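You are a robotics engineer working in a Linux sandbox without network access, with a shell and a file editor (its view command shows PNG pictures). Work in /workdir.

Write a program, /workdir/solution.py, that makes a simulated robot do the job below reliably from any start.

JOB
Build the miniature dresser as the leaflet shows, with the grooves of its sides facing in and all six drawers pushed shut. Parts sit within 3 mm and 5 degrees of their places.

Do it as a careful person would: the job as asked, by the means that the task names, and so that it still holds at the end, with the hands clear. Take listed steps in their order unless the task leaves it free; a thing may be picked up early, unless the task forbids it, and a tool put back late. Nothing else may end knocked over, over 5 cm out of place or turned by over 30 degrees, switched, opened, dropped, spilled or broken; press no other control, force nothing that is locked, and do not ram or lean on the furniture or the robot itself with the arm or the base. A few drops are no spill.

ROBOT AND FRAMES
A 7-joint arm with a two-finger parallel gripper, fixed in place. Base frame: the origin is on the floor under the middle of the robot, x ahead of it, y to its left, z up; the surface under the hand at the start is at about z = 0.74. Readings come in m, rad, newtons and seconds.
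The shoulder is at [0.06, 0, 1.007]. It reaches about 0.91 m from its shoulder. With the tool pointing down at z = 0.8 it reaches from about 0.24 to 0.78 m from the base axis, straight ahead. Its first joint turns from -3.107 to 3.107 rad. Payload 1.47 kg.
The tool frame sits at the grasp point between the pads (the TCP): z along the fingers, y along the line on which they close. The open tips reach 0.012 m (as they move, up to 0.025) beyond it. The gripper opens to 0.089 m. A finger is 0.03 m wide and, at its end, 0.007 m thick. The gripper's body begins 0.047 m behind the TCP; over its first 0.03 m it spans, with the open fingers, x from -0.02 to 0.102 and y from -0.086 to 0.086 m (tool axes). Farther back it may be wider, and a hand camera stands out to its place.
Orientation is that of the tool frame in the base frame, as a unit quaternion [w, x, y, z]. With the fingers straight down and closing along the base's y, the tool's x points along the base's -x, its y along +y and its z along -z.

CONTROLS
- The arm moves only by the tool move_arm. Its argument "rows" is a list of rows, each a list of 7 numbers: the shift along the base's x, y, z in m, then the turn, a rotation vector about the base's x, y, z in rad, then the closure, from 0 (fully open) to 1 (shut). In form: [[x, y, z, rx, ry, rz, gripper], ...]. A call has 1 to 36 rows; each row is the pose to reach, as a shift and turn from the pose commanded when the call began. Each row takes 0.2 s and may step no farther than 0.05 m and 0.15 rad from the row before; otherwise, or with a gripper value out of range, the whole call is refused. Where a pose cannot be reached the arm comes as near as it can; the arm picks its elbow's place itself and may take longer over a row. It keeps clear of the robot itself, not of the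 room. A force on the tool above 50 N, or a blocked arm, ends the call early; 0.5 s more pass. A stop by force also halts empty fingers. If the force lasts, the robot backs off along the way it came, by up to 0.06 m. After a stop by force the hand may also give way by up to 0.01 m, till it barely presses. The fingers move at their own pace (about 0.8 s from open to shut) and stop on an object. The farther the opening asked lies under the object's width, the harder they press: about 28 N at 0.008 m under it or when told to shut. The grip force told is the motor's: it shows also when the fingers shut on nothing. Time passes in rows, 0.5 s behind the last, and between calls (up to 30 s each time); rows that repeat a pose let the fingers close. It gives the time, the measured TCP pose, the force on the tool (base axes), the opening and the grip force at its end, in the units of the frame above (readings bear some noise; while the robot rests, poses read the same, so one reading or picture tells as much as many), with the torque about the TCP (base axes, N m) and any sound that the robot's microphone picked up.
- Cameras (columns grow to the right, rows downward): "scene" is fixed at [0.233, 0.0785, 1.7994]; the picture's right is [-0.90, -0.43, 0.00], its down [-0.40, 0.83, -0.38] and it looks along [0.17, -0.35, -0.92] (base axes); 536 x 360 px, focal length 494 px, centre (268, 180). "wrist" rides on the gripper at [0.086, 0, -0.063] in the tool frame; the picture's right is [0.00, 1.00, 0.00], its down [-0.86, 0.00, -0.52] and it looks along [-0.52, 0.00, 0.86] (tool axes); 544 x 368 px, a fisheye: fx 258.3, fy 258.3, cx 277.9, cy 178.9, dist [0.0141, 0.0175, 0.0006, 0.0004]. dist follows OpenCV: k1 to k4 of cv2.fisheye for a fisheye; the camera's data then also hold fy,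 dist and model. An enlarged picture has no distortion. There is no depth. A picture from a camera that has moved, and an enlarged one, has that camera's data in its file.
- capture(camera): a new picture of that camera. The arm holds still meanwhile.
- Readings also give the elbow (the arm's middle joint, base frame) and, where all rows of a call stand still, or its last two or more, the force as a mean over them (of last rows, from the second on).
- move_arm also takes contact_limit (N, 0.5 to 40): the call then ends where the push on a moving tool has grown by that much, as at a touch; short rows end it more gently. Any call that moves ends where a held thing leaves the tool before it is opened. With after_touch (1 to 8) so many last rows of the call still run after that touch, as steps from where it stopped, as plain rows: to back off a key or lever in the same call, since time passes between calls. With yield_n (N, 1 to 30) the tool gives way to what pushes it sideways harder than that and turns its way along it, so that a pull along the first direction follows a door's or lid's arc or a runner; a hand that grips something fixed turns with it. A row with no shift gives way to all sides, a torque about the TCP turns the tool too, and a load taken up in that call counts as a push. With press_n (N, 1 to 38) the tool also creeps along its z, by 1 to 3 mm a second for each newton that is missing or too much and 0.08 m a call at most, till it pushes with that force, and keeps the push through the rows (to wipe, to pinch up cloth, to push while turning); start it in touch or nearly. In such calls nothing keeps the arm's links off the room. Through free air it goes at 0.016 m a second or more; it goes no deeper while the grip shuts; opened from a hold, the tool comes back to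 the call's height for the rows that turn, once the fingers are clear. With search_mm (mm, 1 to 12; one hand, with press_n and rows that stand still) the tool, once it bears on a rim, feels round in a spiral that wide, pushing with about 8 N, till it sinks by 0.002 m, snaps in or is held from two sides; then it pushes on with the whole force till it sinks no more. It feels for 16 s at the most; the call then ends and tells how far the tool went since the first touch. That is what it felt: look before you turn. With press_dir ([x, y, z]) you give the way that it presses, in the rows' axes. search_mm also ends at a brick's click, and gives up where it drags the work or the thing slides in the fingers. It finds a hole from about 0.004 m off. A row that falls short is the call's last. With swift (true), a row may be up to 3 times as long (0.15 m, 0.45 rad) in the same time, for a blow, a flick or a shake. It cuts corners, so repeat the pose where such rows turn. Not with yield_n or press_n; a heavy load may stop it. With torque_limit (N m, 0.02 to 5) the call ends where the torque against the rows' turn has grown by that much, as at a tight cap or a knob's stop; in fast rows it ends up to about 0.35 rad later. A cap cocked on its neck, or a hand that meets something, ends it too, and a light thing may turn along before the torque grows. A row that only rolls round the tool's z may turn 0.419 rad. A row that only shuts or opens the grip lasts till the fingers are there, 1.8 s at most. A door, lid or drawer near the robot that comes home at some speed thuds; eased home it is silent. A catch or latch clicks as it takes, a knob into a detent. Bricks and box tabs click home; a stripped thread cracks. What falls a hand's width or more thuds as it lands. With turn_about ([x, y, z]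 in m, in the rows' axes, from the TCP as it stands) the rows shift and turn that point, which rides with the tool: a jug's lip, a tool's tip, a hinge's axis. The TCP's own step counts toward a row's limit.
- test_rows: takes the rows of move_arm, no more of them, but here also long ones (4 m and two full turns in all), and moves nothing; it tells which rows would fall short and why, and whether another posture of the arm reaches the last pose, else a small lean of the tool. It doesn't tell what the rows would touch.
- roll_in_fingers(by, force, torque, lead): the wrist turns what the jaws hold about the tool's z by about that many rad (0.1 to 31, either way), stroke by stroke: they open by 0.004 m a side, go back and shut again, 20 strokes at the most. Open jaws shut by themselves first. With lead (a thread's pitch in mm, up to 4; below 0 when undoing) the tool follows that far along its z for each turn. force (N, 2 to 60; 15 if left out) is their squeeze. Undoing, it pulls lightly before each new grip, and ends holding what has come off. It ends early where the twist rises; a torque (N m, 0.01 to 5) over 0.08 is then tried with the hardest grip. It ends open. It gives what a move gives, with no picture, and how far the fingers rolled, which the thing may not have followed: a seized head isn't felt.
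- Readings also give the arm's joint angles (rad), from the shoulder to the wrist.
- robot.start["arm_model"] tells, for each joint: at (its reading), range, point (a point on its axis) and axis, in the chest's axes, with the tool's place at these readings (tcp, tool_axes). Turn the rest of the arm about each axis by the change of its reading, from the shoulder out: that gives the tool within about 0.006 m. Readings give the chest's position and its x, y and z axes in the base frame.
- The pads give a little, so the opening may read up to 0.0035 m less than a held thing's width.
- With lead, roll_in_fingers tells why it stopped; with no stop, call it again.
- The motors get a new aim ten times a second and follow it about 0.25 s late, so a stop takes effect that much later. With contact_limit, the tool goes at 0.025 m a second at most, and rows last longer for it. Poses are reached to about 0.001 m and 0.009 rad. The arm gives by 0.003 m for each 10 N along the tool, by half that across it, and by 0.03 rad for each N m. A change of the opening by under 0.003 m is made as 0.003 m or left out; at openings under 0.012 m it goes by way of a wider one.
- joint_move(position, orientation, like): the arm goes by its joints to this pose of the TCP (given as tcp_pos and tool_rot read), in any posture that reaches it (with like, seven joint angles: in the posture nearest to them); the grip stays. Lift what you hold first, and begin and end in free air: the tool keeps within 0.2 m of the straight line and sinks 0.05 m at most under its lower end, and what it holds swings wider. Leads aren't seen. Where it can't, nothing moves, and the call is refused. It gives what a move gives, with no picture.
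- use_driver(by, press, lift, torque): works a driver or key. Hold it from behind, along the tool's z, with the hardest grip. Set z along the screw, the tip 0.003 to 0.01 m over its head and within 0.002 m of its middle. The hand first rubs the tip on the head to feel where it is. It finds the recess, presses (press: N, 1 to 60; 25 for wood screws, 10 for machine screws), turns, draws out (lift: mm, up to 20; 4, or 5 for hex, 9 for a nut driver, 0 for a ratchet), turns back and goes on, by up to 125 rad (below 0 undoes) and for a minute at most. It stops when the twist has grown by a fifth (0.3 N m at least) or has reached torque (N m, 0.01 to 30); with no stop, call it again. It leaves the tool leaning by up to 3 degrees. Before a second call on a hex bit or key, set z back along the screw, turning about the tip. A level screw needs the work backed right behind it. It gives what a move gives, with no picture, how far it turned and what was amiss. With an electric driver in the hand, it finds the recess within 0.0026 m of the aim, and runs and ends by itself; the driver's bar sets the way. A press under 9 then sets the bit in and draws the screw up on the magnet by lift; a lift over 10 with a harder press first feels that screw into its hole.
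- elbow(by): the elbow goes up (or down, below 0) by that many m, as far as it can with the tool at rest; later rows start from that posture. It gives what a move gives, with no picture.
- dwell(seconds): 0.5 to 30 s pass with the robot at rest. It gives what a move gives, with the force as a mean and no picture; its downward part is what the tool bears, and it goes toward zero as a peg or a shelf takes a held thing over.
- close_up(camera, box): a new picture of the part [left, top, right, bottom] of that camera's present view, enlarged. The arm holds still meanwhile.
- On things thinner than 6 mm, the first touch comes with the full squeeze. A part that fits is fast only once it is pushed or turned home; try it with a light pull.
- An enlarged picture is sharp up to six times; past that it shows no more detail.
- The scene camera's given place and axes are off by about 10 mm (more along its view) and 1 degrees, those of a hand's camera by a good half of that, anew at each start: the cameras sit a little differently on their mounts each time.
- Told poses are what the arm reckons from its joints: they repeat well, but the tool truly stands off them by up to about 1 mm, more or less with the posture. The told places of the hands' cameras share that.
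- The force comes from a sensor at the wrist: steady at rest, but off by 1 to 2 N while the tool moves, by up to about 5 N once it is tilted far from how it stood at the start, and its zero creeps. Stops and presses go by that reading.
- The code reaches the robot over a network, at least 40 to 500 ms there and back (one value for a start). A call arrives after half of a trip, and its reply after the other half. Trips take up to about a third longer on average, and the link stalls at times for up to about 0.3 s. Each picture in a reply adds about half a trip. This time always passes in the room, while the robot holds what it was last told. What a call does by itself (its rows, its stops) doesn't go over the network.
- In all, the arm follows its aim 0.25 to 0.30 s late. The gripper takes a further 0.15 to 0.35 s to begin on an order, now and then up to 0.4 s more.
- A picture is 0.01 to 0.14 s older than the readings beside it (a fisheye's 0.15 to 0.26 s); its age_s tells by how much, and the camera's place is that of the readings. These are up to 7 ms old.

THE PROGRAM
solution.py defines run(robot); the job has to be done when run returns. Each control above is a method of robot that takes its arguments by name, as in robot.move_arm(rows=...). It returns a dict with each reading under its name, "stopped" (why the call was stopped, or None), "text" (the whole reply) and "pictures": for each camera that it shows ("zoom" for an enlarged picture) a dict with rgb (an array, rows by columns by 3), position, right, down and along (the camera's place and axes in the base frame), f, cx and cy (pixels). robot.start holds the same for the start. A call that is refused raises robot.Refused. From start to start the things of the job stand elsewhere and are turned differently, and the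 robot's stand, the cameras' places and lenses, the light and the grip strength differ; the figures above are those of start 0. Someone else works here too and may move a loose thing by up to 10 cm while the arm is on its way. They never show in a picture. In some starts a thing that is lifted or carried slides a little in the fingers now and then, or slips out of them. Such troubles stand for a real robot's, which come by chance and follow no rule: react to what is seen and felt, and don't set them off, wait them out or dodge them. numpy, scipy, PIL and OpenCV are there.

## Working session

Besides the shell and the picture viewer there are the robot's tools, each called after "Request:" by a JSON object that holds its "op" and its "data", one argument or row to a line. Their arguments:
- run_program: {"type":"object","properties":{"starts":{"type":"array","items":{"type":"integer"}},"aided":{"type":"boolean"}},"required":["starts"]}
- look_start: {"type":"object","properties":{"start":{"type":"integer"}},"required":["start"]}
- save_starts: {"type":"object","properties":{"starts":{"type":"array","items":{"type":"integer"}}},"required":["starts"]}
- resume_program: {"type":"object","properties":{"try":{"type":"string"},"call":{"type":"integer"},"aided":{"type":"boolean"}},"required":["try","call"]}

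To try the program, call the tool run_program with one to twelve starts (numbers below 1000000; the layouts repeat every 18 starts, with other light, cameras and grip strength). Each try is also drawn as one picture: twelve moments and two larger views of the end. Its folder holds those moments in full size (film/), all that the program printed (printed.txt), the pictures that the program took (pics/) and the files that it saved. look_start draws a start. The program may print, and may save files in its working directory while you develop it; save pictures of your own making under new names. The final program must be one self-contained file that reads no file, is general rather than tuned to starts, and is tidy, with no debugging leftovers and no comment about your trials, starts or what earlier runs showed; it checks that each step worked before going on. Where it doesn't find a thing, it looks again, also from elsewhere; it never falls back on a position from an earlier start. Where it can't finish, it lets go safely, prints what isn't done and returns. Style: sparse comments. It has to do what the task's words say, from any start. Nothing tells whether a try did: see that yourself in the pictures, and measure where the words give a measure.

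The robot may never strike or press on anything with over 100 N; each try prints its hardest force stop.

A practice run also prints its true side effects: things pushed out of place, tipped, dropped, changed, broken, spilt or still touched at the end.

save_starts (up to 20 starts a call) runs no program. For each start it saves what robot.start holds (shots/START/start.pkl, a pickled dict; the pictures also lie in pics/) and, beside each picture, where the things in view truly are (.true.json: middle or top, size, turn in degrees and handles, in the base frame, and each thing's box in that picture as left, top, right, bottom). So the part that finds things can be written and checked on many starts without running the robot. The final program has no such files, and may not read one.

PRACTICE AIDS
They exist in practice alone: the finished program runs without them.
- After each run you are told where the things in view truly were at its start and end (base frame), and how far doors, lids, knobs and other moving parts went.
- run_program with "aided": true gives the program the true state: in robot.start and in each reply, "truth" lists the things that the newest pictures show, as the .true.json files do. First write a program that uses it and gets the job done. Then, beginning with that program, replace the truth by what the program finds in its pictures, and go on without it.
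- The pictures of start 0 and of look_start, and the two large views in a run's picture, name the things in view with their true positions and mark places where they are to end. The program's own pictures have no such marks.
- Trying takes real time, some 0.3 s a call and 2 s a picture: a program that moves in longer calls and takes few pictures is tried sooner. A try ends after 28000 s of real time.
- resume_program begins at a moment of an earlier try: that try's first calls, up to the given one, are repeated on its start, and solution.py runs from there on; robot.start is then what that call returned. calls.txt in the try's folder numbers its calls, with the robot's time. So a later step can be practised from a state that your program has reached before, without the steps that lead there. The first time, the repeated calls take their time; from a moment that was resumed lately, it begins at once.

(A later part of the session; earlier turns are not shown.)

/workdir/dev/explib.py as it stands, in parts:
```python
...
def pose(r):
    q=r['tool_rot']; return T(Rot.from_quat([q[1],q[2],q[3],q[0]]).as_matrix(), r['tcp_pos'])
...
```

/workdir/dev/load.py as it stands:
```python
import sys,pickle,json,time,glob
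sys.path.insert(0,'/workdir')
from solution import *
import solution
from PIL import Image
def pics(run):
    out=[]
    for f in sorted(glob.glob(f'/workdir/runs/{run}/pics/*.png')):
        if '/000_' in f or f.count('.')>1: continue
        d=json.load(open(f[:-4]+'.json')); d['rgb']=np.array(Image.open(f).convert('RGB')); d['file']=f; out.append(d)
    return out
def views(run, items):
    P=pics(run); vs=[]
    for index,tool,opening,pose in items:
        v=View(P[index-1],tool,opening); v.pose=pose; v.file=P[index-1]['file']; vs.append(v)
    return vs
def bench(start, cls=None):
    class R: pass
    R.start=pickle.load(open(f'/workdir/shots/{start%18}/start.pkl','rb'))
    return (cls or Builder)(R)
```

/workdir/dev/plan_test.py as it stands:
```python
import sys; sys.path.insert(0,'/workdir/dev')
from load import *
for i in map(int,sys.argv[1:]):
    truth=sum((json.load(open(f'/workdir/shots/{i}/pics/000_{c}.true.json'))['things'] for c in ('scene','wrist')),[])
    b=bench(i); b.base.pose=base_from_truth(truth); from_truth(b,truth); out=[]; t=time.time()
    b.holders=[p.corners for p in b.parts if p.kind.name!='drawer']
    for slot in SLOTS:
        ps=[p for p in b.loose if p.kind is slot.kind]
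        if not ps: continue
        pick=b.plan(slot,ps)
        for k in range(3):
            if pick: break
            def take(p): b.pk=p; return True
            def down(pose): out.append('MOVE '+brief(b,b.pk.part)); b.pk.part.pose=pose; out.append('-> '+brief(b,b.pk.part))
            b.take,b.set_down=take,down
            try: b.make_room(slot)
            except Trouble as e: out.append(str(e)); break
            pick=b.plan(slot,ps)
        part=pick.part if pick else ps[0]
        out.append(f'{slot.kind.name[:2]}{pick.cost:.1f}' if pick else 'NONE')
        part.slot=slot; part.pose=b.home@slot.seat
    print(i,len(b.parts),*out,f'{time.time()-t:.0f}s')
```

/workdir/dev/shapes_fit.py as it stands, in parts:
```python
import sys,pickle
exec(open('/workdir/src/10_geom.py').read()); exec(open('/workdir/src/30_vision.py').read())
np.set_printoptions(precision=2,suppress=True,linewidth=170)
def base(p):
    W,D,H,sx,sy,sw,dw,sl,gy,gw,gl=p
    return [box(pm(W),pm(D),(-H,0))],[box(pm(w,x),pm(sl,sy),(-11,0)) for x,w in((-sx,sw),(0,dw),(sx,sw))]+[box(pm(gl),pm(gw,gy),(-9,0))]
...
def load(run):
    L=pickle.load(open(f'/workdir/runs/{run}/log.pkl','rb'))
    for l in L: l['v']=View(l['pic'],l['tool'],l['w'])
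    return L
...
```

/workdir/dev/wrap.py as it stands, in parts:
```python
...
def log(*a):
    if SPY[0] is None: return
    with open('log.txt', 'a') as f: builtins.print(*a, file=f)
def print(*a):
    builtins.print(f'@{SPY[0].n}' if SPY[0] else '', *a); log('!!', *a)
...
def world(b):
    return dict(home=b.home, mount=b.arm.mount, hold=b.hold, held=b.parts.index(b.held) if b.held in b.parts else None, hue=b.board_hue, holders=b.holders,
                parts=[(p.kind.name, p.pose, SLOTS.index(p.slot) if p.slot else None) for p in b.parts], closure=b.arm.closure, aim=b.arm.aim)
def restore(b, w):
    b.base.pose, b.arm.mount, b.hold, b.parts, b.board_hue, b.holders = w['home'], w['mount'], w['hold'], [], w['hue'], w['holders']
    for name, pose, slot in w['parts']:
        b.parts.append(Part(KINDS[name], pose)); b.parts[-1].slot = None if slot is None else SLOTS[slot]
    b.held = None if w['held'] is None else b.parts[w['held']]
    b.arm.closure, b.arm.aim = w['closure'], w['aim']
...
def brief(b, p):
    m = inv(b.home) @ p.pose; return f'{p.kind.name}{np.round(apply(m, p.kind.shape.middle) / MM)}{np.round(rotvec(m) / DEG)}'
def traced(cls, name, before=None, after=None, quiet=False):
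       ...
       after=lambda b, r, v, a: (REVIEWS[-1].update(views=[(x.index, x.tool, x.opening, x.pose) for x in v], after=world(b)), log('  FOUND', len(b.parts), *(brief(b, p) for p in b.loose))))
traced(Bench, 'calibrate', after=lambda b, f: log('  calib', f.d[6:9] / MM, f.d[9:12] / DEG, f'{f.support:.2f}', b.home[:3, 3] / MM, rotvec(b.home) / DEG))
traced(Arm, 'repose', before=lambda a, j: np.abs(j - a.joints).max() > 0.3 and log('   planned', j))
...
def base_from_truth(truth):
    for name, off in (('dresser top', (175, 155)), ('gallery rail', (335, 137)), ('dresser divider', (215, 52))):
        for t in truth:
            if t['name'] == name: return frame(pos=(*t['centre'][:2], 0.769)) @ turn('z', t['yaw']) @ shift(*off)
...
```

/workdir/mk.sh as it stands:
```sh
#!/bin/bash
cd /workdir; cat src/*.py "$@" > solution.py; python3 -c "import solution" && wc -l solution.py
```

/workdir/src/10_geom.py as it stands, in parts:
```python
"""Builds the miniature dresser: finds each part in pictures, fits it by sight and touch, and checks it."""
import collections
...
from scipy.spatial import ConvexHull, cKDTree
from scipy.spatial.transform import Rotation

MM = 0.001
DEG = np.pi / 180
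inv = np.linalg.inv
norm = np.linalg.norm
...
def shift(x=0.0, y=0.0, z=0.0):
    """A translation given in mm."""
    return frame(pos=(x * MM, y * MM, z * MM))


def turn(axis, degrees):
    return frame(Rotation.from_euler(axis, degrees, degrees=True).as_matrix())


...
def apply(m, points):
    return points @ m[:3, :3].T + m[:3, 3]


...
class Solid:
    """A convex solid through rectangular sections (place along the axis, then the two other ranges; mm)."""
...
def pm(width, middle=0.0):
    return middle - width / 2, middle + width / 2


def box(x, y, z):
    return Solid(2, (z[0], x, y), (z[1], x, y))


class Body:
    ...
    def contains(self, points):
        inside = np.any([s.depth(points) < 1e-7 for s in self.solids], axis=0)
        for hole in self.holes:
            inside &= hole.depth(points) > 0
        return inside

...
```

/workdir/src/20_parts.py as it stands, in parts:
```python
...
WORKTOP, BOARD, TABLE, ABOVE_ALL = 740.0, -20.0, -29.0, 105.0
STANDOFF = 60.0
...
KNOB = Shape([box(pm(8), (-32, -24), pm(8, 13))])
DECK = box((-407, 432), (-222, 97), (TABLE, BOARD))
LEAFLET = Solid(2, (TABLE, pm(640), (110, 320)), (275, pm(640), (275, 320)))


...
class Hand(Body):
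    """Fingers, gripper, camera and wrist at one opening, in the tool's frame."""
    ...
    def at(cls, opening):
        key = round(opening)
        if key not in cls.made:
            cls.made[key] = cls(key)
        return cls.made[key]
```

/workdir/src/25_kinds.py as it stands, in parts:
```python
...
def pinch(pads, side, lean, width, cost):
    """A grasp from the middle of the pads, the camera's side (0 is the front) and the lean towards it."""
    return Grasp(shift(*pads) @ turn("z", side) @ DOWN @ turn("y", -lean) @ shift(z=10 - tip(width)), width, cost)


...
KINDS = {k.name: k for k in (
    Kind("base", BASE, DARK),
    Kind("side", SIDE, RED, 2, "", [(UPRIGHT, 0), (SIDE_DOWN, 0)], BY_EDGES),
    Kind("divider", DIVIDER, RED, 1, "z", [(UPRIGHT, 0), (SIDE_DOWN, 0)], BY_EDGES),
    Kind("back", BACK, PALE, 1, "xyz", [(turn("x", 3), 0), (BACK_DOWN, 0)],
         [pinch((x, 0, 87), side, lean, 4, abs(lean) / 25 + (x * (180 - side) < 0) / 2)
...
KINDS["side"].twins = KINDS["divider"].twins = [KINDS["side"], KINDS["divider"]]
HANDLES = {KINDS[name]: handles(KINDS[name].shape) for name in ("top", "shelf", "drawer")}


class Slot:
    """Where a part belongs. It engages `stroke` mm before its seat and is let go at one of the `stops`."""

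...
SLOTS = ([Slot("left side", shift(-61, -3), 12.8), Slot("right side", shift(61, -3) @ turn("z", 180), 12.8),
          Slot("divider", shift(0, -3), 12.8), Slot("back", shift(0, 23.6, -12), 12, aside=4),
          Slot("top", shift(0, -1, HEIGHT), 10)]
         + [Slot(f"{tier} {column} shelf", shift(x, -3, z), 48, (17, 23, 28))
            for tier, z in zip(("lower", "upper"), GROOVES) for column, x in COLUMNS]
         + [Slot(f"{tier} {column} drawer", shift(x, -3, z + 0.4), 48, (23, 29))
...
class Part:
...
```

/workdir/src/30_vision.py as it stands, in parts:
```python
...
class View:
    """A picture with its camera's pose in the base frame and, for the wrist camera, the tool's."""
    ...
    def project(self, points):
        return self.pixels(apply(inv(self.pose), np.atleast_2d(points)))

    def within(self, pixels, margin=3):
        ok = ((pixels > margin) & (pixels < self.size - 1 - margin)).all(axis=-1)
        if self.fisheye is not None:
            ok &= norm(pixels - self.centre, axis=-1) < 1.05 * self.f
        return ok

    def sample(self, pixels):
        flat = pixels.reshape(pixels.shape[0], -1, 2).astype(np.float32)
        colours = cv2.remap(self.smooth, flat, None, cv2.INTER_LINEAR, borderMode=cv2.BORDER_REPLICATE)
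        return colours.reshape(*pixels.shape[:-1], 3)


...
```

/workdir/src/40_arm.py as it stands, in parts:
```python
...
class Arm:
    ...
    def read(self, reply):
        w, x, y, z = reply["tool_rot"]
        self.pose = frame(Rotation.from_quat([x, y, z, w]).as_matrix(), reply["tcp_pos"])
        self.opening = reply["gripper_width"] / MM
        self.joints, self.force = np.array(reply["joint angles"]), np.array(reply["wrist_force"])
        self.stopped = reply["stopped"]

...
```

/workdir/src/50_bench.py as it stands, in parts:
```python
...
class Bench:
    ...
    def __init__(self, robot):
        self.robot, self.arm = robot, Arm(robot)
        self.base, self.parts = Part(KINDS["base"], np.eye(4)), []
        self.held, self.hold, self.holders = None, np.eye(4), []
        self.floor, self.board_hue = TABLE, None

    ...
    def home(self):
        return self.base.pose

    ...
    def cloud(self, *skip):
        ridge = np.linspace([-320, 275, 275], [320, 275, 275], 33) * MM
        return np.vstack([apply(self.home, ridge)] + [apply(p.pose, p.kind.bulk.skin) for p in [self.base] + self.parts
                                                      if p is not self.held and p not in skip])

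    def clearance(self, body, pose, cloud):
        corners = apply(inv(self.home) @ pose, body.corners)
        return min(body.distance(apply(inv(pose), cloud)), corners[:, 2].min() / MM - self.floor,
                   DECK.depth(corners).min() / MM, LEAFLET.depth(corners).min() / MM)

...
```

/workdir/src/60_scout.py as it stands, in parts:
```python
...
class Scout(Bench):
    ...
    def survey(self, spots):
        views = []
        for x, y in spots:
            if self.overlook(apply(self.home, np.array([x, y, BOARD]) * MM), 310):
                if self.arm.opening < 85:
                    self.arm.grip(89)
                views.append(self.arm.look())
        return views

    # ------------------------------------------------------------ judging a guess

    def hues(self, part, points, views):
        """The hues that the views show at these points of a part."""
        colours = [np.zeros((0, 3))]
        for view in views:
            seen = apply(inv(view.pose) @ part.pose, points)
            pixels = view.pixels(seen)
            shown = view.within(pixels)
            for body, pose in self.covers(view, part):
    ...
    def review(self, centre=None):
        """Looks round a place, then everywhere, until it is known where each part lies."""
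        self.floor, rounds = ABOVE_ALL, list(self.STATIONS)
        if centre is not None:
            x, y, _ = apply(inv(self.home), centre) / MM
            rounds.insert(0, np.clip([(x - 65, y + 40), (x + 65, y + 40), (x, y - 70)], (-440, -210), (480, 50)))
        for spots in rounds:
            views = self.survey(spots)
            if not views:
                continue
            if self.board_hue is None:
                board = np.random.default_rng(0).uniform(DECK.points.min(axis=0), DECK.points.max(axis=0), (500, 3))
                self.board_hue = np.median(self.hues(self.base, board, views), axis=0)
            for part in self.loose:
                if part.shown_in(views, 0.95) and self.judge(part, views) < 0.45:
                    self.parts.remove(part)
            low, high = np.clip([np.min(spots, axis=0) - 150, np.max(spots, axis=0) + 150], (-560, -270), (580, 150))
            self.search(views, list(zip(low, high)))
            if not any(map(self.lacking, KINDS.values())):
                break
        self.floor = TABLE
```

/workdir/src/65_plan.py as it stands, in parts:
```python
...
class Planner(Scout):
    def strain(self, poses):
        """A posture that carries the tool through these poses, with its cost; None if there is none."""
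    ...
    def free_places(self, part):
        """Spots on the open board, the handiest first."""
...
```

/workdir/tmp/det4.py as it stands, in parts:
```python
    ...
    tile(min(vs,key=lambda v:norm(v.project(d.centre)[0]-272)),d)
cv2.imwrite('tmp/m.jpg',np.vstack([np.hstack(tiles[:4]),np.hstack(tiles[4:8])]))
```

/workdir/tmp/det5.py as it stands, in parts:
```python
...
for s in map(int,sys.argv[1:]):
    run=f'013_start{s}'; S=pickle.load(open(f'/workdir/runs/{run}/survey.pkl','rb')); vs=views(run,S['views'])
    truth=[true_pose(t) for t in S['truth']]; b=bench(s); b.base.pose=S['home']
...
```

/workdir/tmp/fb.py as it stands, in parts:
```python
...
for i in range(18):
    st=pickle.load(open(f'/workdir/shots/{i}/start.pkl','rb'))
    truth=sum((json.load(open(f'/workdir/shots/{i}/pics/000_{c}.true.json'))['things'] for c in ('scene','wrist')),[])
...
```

```bash
cd /workdir && cat >> dev/plan_test.py <<'EOF'
    if 'NONE' in out:
        p=part=[q for q in b.parts if q.slot is SLOTS[14]][0]; p.slot=None; p.pose=LAST
        print(brief(b,p),'radius',norm((p.centre-b.arm.chain.shoulder)[:2]), 'robot at',apply(inv(b.home),b.arm.chain.shoulder)/MM)
        picks=list(b.picks(p,HANDLES[p.kind])); print(len(picks),[(np.round(k.grasp.pose[:3,2],1),round(k.cost,1),bool(b.strain([k.tool])),bool(b.strain([k.tool @ shift(z=-STANDOFF), k.tool, shift(z=25) @ k.tool]))) for k in picks]); print(b.free_places(p))
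EOF
sed -i 's/        part.slot=slot; part.pose/        LAST=part.pose if not pick else globals().get("LAST")\n        part.slot=slot; part.pose/' dev/plan_test.py; python3 dev/plan_test.py 8 9 | cut -c1-1200
```

```text
 8 16 si0.0 si0.0 di0.0 ba1.3 to0.8 sh2.2 sh2.5 sh1.4 sh1.7 dr1.1 dr1.3 dr0.8 MOVE drawer[417.  59.  -7.][ 0.  0. 88.] -> drawer[ -15. -170.   -7.][  -0.   -0. -120.] dr1.1 MOVE drawer[123. -70.  -7.][  -0.   -0. -161.] -> drawer[ -15. -170.   -7.][  -0.   -0. -120.] dr0.9 no drawer can be brought to its place NONE ra0.2 34s
 drawer[-130.   62.   -7.][  -0.   -0. -176.] radius 0.7222473920185861 robot at [  92.5  -624.73  238.  ]
 2 [(array([ 0. ,  0.3, -0.9]), np.float64(0.4), False, False), (array([-0.7,  0. , -0.7]), np.float64(1.9), False, False)]
 [array([ -15, -170]), array([180, -50]), array([-180, -155]), array([240, -50]), array([300, -50]), array([210,  -5])]
 9 16 si0.0 si0.0 di0.0 ba0.6 to0.8 sh1.9 sh2.2 sh1.2 sh1.4 dr0.8 dr1.1 dr0.6 dr0.8 dr1.0 no drawer can be brought to its place NONE ra0.2 11s
 drawer[277. 109. -10.][  0.   0. 125.] radius 0.696254381017577 robot at [ 142.42 -574.53  238.  ]
 0 []
 [array([210, -50]), array([270, -50]), array([165, -20]), array([ -15, -170]), array([330, -50]), array([240,  -5])]
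```

```bash
cd /workdir && cat > tmp/leaf.py <<'EOF'
import sys; sys.path.insert(0,'/workdir/dev')
from load import *
rows=[]
for s in (18,20,21,22,26,31):
    run=f'013_start{s}'; S=pickle.load(open(f'/workdir/runs/{run}/survey.pkl','rb')); vs=views(run,S['views'])
    x,y=np.meshgrid(np.arange(-560,600,1.),np.arange(200,70,-1.)); P=apply(S['home'],np.stack([x,y,0*x-29],-1).reshape(-1,3)*MM)
    tot=np.zeros((*x.shape,3)); n=np.zeros(x.shape)+1e-6
    for v in vs:
        px=v.project(P).reshape(*x.shape,2); ok=v.within(px); tot+=v.sample(px)*ok[...,None]; n+=ok
    im=(tot/n[...,None])[...,::-1].astype(np.uint8).copy()
    for X in range(-500,600,100): cv2.line(im,(X+560,120),(X+560,130),(0,0,255),1)
    cv2.line(im,(0,200-121),(1160,200-121),(0,255,0),1); rows.append(im)
cv2.imwrite('tmp/m.jpg',np.vstack(rows))
rows=[]
for i in range(18):
    st=pickle.load(open(f'/workdir/shots/{i}/start.pkl','rb')); truth=sum((json.load(open(f'/workdir/shots/{i}/pics/000_{c}.true.json'))['things'] for c in ('scene','wrist')),[]); D=base_from_truth(truth)
    v=View(st['pictures']['scene']); x,y=np.meshgrid(np.arange(-560,600,2.),np.arange(300,-60,-2.)); px=v.project(apply(D,np.stack([x,y,0*x-29],-1).reshape(-1,3)*MM)).reshape(*x.shape,2)
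    im=(v.sample(px)*v.within(px)[...,None])[...,::-1].astype(np.uint8).copy(); cv2.line(im,(0,90),(600,90),(0,255,0),1); cv2.putText(im,str(i),(5,20),0,.6,(0,255,255),2); rows.append(im)
cv2.imwrite('tmp/m2.jpg',np.vstack([np.hstack(rows[k:k+3]) for k in range(0,18,3)]))
EOF
python3 tmp/leaf.py
```

```text
(no output)
```

View /workdir/tmp/m.jpg

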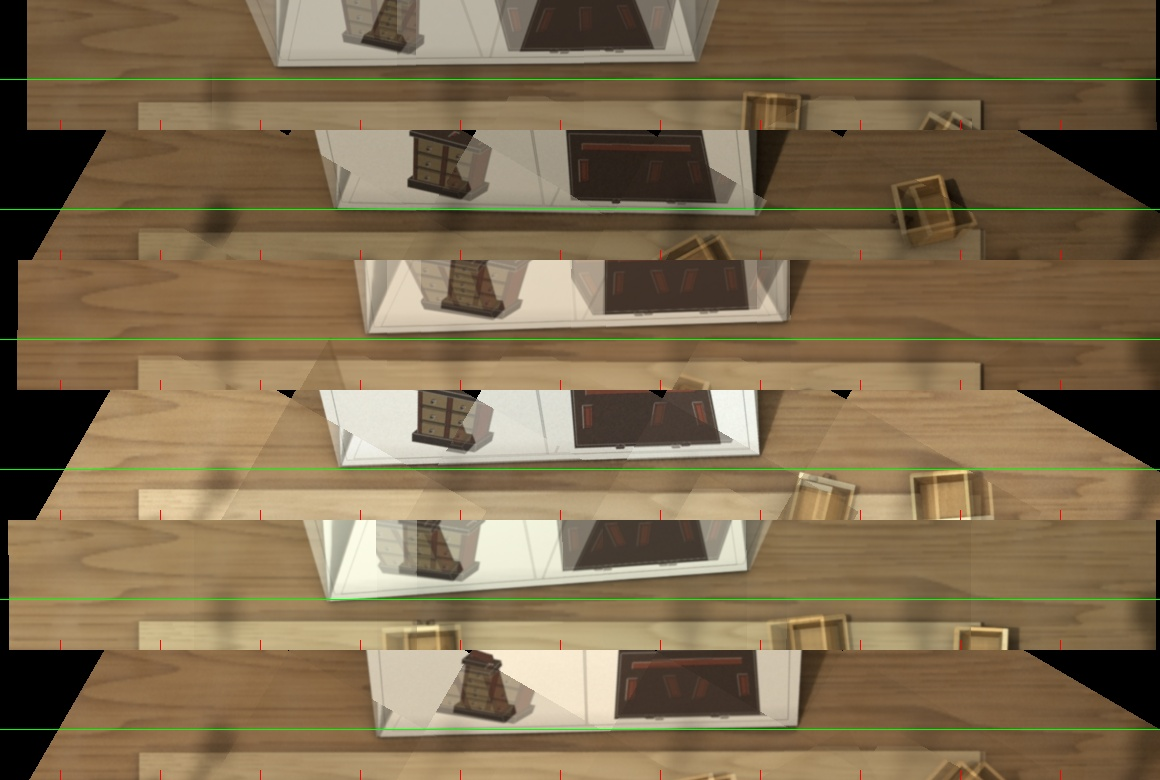

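View /workdir/tmp/m2.jpg

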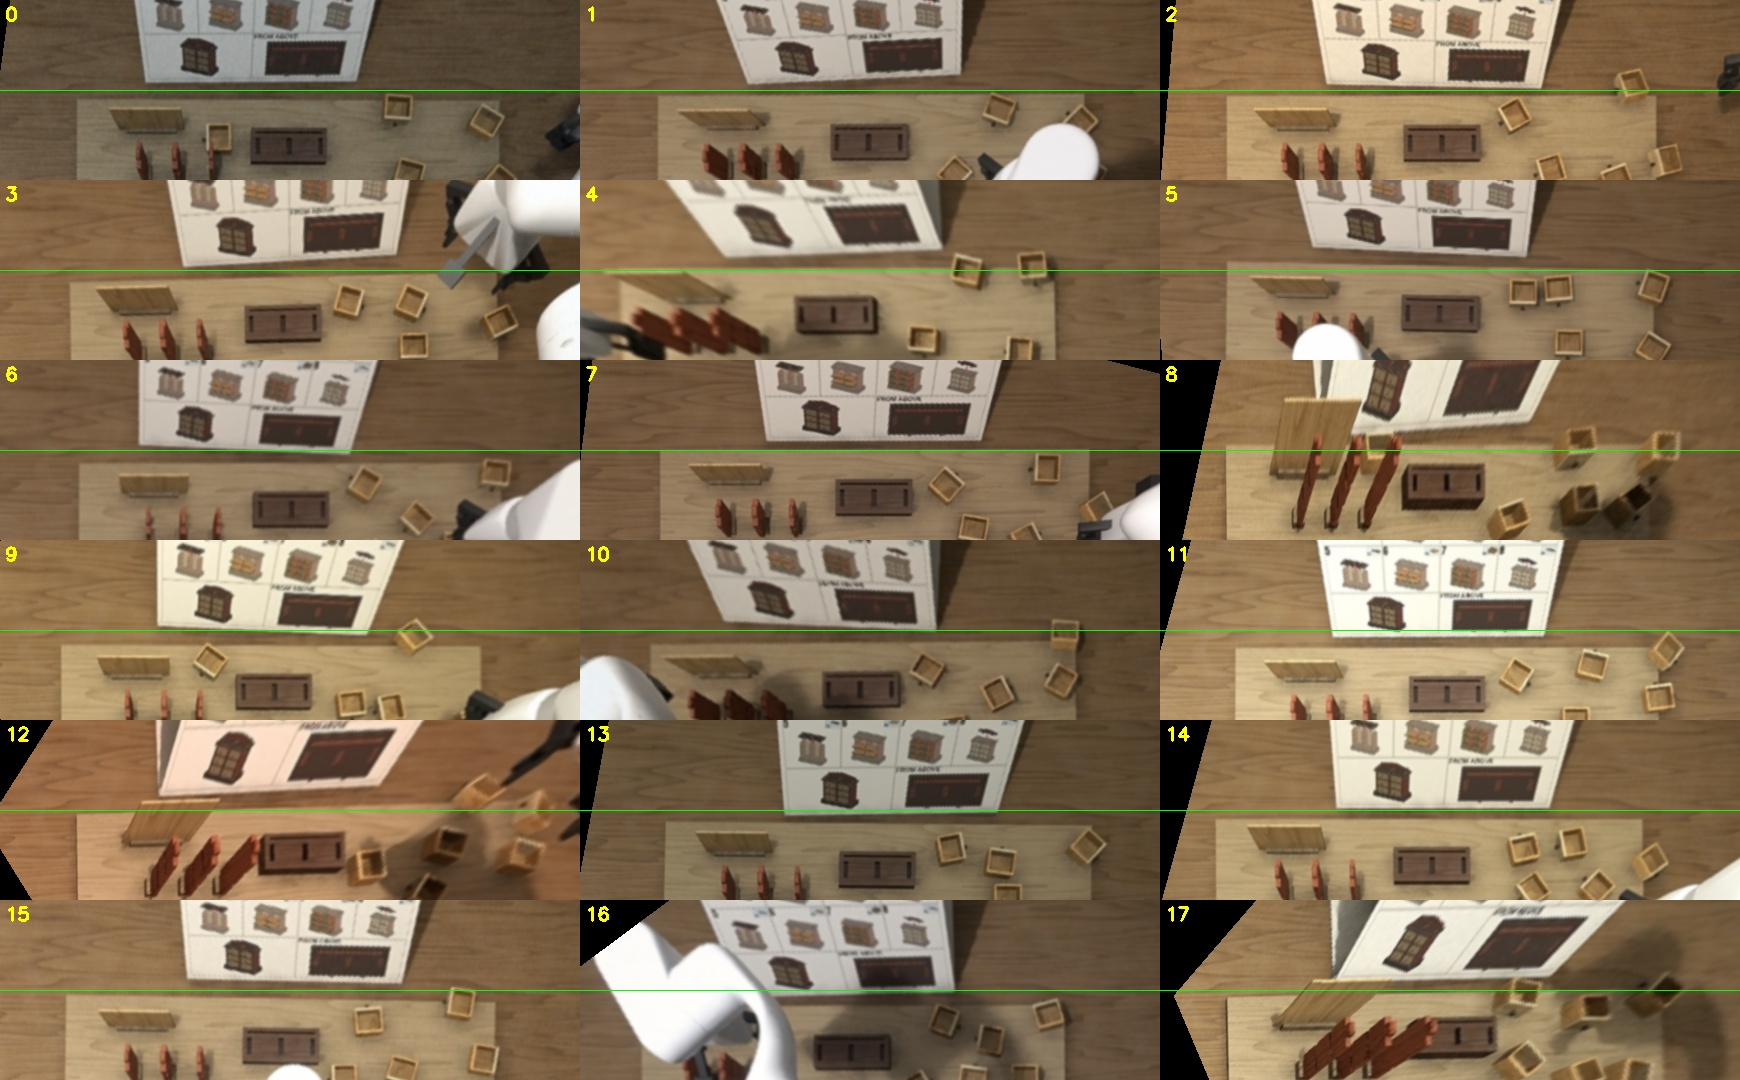

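```bash
cd /workdir && python3 - <<'EOF'
s=open('src/20_parts.py').read()
s=s.replace("DECK = box((-407, 432), (-222, 97), (TABLE, BOARD))","DECK = box(pm(846), (-222, 99), (TABLE, BOARD))")
s=s.replace("LEAFLET = Solid(2, (TABLE, pm(640), (110, 320)), (275, pm(640), (275, 320)))\n",'''

def leaflet(left, right, foot):
    """The room that the leaflet takes up as it leans back on its stand."""
    return Solid(2, (TABLE, (left, right), (foot, foot + 210)), (275, (left, right), (foot + 165, foot + 210)))
''')
open('src/20_parts.py','w').write(s)
s=open('src/50_bench.py').read()
s=s.replace("self.floor, self.board_hue = TABLE, None","self.floor, self.board_hue, self.leaflet = TABLE, None, leaflet(-330, 330, 105)")
s=s.replace("LEAFLET.depth","self.leaflet.depth")
a=s.index("        ridge = "); b=s.index("    def clearance")
s=s[:a]+'''        """Points on everything that the hand may meet."""
        sheet = np.linspace(*self.leaflet.edges.swapaxes(0, 1), 40).reshape(-1, 3)
        return np.vstack([apply(self.home, sheet)] + [apply(p.pose, p.kind.bulk.skin) for p in [self.base] + self.parts
                                                      if p is not self.held and p not in skip])

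'''+s[b:]
open('src/50_bench.py','w').write(s)
s=open('src/60_scout.py').read()
a=s.index("            if self.board_hue is None:"); b=s.index("            for part in self.loose:")
s=s[:a]+'''            if self.board_hue is None:
                self.get_bearings(views)
'''+s[b:]
s=s.replace('''    # ------------------------------------------------------------ judging a guess
''','''    def get_bearings(self, views):
        """Learns the board's hue in this light, and where the foot of the leaflet's white sheet stands."""
        board = np.random.default_rng(0).uniform(DECK.points.min(axis=0), DECK.points.max(axis=0), (500, 3))
        self.board_hue = np.median(self.hues(self.base, board, views), axis=0)
        x, y = np.meshgrid(np.arange(-400, 400, 4.0), np.arange(100, 170, 2.0))
        points, votes = apply(self.home, np.stack([x, y, 0 * x + TABLE], axis=-1).reshape(-1, 3) * MM), 0
        for view in views:
            pixels = view.project(points).reshape(*x.shape, 2)
            _, green, blue = np.moveaxis(view.sample(pixels) + 4, -1, 0)
            white = (np.log(green / blue) < self.board_hue[1] - 0.12) & (green > 45)
            votes = votes + view.within(pixels) * np.where(white, 1, -1)
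        columns = (votes > 0).sum(axis=0) > 1
        xs, feet = x[0, columns], y[(votes > 0).argmax(axis=0)[columns], 0]
        if len(xs) > 80:
            slope, foot = theilslopes(feet, xs, method="joint")[:2]
            xs = xs[np.abs(feet - foot - slope * xs) < 5]
            if np.ptp(xs) > 400:
                self.leaflet = leaflet(xs[0] - 10, xs[-1] + 10, (foot + slope * xs).min() - 4)

    # ------------------------------------------------------------ judging a guess
''')
open('src/60_scout.py','w').write(s)
s=open('src/10_geom.py').read()
s=s.replace("import Rotation\n","import Rotation\nfrom scipy.stats import theilslopes\n")
open('src/10_geom.py','w').write(s)
s=open('src/25_kinds.py').read()
s=s.replace('''for name in ("top", "shelf", "drawer")}
''','''for name in ("top", "shelf", "drawer")}
HANDLES[KINDS["drawer"]] += [pinch(pads, side + about, lean, wall, 1 + abs(lean) / 45)
                             for pads, side, wall in (((-24, 0, 25), 0, 3), ((24, 0, 25), 0, 3), ((0, 21.7, 25), 90, 4.6))
                             for about in (0, 180) for lean in (0, 18, -18)]
''')
open('src/25_kinds.py','w').write(s)
s=open('dev/wrap.py').read()
s=s.replace("holders=b.holders,","holders=b.holders, leaflet=b.leaflet.points / MM,").replace("    b.held = None if","    p = w['leaflet']; b.leaflet = leaflet(p[:, 0].min(), p[:, 0].max(), p[:, 1].min())\n    b.held = None if")
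s=s.replace("traced(Bench, 'calibrate'","traced(Scout, 'get_bearings', after=lambda b, r, v: log('  bearings', b.board_hue, b.leaflet.points.min(axis=0) / MM, b.leaflet.points.max(axis=0) / MM))\ntraced(Bench, 'calibrate'")
open('dev/wrap.py','w').write(s)
s=open('dev/plan_test.py').read()
s=s.replace("    b.holders=","    b.leaflet=leaflet(-260,235,112); b.holders=")
open('dev/plan_test.py','w').write(s)
EOF
./mk.sh dev/wrap.py; python3 - <<'EOF'
import sys; sys.path.insert(0,'/workdir/dev')
from load import *
for s in (18,20,21,22,26,31):
    run=f'013_start{s}'; S=pickle.load(open(f'/workdir/runs/{run}/survey.pkl','rb')); vs=views(run,S['views']); b=bench(s); b.base.pose=S['home']; b.get_bearings(vs); print(b.leaflet.points.min(axis=0)/MM,b.leaflet.points.max(axis=0)/MM)
EOF
python3 dev/plan_test.py 2 4 8 9 15 | cut -c1-900
```

```text
1624 solution.py
 [-290.    131.26  -29.  ] [142.   341.26 275.  ]
 [-234.    112.64  -29.  ] [202.   322.64 275.  ]
 [-202.    123.63  -29.  ] [234.   333.63 275.  ]
 [-226.    121.97  -29.  ] [206.   331.97 275.  ]
 [-238.   116.4  -29. ] [194.  326.4 275. ]
 [-190.    110.53  -29.  ] [246.   320.53 275.  ]
 2 16 si0.0 si0.0 di0.0 ba0.0 to0.8 sh1.9 sh2.1 sh1.3 sh1.3 dr0.7 dr0.8 dr0.8 dr1.3 dr1.4 MOVE drawer[138.  53.  -7.][  0.   0. -61.] -> drawer[330.  55.  -7.][  0.   0. 150.] dr0.8 ra0.2 12s
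 4 16 si0.0 si0.0 di0.0 ba0.0 to0.8 sh2.2 sh2.6 sh1.3 sh1.9 dr0.9 dr1.4 dr1.6 dr2.1 MOVE drawer[256.  80.  -7.][  0.   0. 167.] -> drawer[285.  40.  -7.][  0.   0. 150.] dr0.9 MOVE drawer[ 135. -234.  -10.][ 0.  0. 55.] -> drawer[360.  -5.  -7.][  0.   0. 150.] dr1.3 ra0.2 12s
 8 16 si0.0 si0.0 di0.0 ba1.3 to0.8 sh2.2 sh2.5 sh1.4 sh1.7 dr1.1 dr1.3 dr0.8 MOVE drawer[417.  59.  -7.][ 0.  0. 88.] -> drawer[ -15. -170.   -7.][  -0.   -0. -120.] dr1.1 MOVE drawer[123. -70.  -7.][  -0.   -0. -161.] -> drawer[ -15. -170.   -7.][  -0.   -0. -120.] dr0.9 no drawer can be brought to its place NONE ra0.2 38s
 drawer[-130.   62.   -7.][  -0.   -0. -176.] radius 0.7222473920185861 robot at [  92.5  -624.73  238.  ]
 2 [(array([ 0. ,  0.3, -0.9]), np.float64(0.4), False, False), (array([-0.7,  0. , -0.7]), np.float64(1.9), False, False)]
 [array([ -15, -170]), array([180, -50]), array([-180, -155]), array([240, -50]), array([300, -50]), array([210,  -5])]
 9 16 si0.0 si0.0 di0.0 ba0.6 to0.8 sh1.9 sh2.2 sh1.2 sh1.4 dr0.8 dr1.1 dr0.6 dr0.8 dr1.0 MOVE drawer[277. 109. -10.][  0.   0. 125.] -> drawer[210. -50.  -7.][  0.   0. 180.] dr0.8 ra0.2 13s
 15 16 si0.0 si0.0 di0.0 ba0.4 to0.8 sh2.4 sh2.8 sh1.6 sh2.1 dr1.3 dr2.3 MOVE drawer[168.  50.  -7.][  -0.   -0. -174.] -> drawer[ -15. -170.   -7.][  0.   0. -30.] dr1.0 MOVE drawer[123. -62.  -7.][  0.   0. -88.] -> drawer[  15. -170.   -7.][  0.   0. -30.] dr1.5 MOVE drawer[346.  87.  -7.][ -0.  -0. -99.] -> drawer[  15. -170.   -7.][  0.   0. -30.] dr1.1 MOVE drawer[392. -20.  -7.][ 0.  0. 81.] -> drawer[  15. -170.   -7.][  0.   0. -30.] dr1.7 ra0.2 21s
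```

```bash
cd /workdir && cat > tmp/d.py <<'EOF'
import sys; sys.path.insert(0,'/workdir/dev')
from load import *
i=8
truth=sum((json.load(open(f'/workdir/shots/{i}/pics/000_{c}.true.json'))['things'] for c in ('scene','wrist')),[])
b=bench(i); b.base.pose=base_from_truth(truth); b.leaflet=leaflet(-260,235,112)
for s in SLOTS[:14]:
    p=Part(s.kind,b.home@s.seat); p.slot=s; b.parts.append(p)
p=Part(KINDS['drawer'],b.home@shift(-130,62,-20)@turn('z',-176)); b.parts.append(p)
print(len(HANDLES[p.kind]))
for g in HANDLES[p.kind][28:]:
    tool=p.pose@g.pose
    print(g.width,np.round(g.pose[:3,2],1),[round(b.clearance(Hand.at(g.width+2*r),tool,b.cloud()),1) for r in (2,3.5,7)], b.strain([tool @ shift(z=-STANDOFF), tool, shift(z=25) @ tool]))
EOF
python3 tmp/d.py
```

```text
 46
 3 [ 0.  0. -1.] [np.float64(-2.8), np.float64(-2.8), np.float64(-2.8)] Way(joints=array([ 1.07,  1.14,  0.  ,  0.62, -0.  ,  1.38,  0.21]), cost=np.float64(0.5600716525455002), stop=0)
 3 [ 0.   0.3 -1. ] [np.float64(-31.5), np.float64(-31.5), np.float64(-31.5)] None
 3 [ 0.  -0.3 -1. ] [np.float64(-15.4), np.float64(-15.4), np.float64(-15.4)] Way(joints=array([ 1.11,  0.69, -0.03,  1.52, -0.1 ,  0.63,  0.3 ]), cost=np.float64(0.02677228987747674), stop=0)
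 3 [ 0.  0. -1.] [np.float64(-2.7), np.float64(-2.7), np.float64(-2.7)] Way(joints=array([ 1.07,  1.14,  0.  ,  0.62, -0.  ,  1.38, -2.93]), cost=np.float64(1.0210698851993834), stop=0)
 3 [-0.  -0.3 -1. ] [np.float64(-15.4), np.float64(-15.4), np.float64(-15.4)] Way(joints=array([ 1.11,  0.69, -0.03,  1.52, -0.1 ,  0.63, -2.84]), cost=np.float64(0.3117892832590352), stop=0)
 3 [ 0.   0.3 -1. ] [np.float64(-0.7), np.float64(-2.2), np.float64(-1.3)] None
 3 [ 0.  0. -1.] [np.float64(-0.7), np.float64(-2.2), np.float64(-1.3)] None
 3 [ 0.   0.3 -1. ] [np.float64(-28.6), np.float64(-28.6), np.float64(-28.6)] None
 3 [ 0.  -0.3 -1. ] [np.float64(-0.7), np.float64(-2.2), np.float64(-1.3)] Way(joints=array([ 1.18,  0.73, -0.03,  1.44, -0.12,  0.67,  0.39]), cost=np.float64(0.0320749000945705), stop=0)
 3 [ 0.  0. -1.] [np.float64(-0.7), np.float64(-2.2), np.float64(-1.3)] None
 3 [-0.  -0.3 -1. ] [np.float64(-0.7), np.float64(-2.2), np.float64(-1.3)] Way(joints=array([ 1.18,  0.73, -0.03,  1.44, -0.12,  0.67, -2.75]), cost=np.float64(0.15053926244227095), stop=0)
 3 [ 0.   0.3 -1. ] [np.float64(-0.7), np.float64(-2.2), np.float64(-1.3)] None
 4.6 [ 0.  0. -1.] [np.float64(-2.6), np.float64(-2.9), np.float64(-2.0)] Way(joints=array([ 1.11,  1.  ,  0.  ,  0.87, -0.  ,  1.27, -1.32]), cost=np.float64(0.05887058888653839), stop=0)
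 4.6 [-0.3  0.  -1. ] [np.float64(-2.6), np.float64(-2.9), np.float64(-2.0)] None
 4.6 [ 0.3 -0.  -1. ] [np.float64(-15.1), np.float64(-15.1), np.float64(-15.1)] Way(joints=array([ 0.95,  0.91,  0.06,  1.08,  0.3 ,  1.13, -1.57]), cost=np.float64(0.06458888255646472), stop=0)
 4.6 [ 0.  0. -1.] [np.float64(-5.7), np.float64(-5.7), np.float64(-5.7)] Way(joints=array([ 1.11,  1.  ,  0.  ,  0.87, -0.  ,  1.27,  1.82]), cost=np.float64(0.06000772896327259), stop=0)
 4.6 [ 0.3 -0.  -1. ] [np.float64(-15.1), np.float64(-15.1), np.float64(-15.1)] Way(joints=array([0.95, 0.91, 0.06, 1.08, 0.3 , 1.13, 1.58]), cost=np.float64(0.06457949913839431), stop=0)
 4.6 [-0.3  0.  -1. ] [np.float64(-5.7), np.float64(-5.7), np.float64(-5.7)] None
```

```bash
cd /workdir && sed -i 's/inside &= hole.depth(points) > 0$/inside \&= hole.depth(points) > 1e-6/' src/10_geom.py && ./mk.sh dev/wrap.py && python3 tmp/d.py | cut -c1-100 && python3 dev/plan_test.py 8 | cut -c1-900
```

```text
1624 solution.py
 46
 3 [ 0.  0. -1.] [np.float64(-2.8), np.float64(-2.8), np.float64(-2.8)] Way(joints=array([ 1.07,  1.
 3 [ 0.   0.3 -1. ] [np.float64(-31.5), np.float64(-31.5), np.float64(-31.5)] None
 3 [ 0.  -0.3 -1. ] [np.float64(-15.4), np.float64(-15.4), np.float64(-15.4)] Way(joints=array([ 1.1
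 3 [ 0.  0. -1.] [np.float64(-2.7), np.float64(-2.7), np.float64(-2.7)] Way(joints=array([ 1.07,  1.
 3 [-0.  -0.3 -1. ] [np.float64(-15.4), np.float64(-15.4), np.float64(-15.4)] Way(joints=array([ 1.1
 3 [ 0.   0.3 -1. ] [np.float64(2.0), np.float64(2.9), np.float64(2.9)] None
 3 [ 0.  0. -1.] [np.float64(0.2), np.float64(0.2), np.float64(0.2)] None
 3 [ 0.   0.3 -1. ] [np.float64(-28.6), np.float64(-28.6), np.float64(-28.6)] None
 3 [ 0.  -0.3 -1. ] [np.float64(2.0), np.float64(3.1), np.float64(3.1)] Way(joints=array([ 1.18,  0.
 3 [ 0.  0. -1.] [np.float64(2.0), np.float64(3.5), np.float64(4.1)] None
 3 [-0.  -0.3 -1. ] [np.float64(2.0), np.float64(3.1), np.float64(3.1)] Way(joints=array([ 1.18,  0.
 3 [ 0.   0.3 -1. ] [np.float64(2.0), np.float64(2.9), np.float64(2.9)] None
 4.6 [ 0.  0. -1.] [np.float64(2.2), np.float64(3.7), np.float64(7.2)] Way(joints=array([ 1.11,  1. 
 4.6 [-0.3  0.  -1. ] [np.float64(2.2), np.float64(3.7), np.float64(6.1)] None
 4.6 [ 0.3 -0.  -1. ] [np.float64(-15.1), np.float64(-15.1), np.float64(-15.1)] Way(joints=array([ 0
 4.6 [ 0.  0. -1.] [np.float64(-5.7), np.float64(-5.7), np.float64(-5.7)] Way(joints=array([ 1.11,  
 4.6 [ 0.3 -0.  -1. ] [np.float64(-15.1), np.float64(-15.1), np.float64(-15.1)] Way(joints=array([0.
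 4.6 [-0.3  0.  -1. ] [np.float64(-5.7), np.float64(-5.7), np.float64(-5.7)] None
 8 16 si0.0 si0.0 di0.0 ba1.3 to0.8 sh2.2 sh2.5 sh1.4 sh1.7 dr1.1 dr1.3 dr0.8 MOVE drawer[-130.   62.   -7.][  -0.   -0. -176.] -> drawer[ -15. -170.   -7.][  -0.   -0. -120.] dr1.1 MOVE drawer[417.  59.  -7.][ 0.  0. 88.] -> drawer[ -15. -170.   -7.][  -0.   -0. -120.] dr0.9 MOVE drawer[123. -70.  -7.][  -0.   -0. -161.] -> drawer[ -15. -170.   -7.][  -0.   -0. -120.] dr1.2 ra0.2 18s
```

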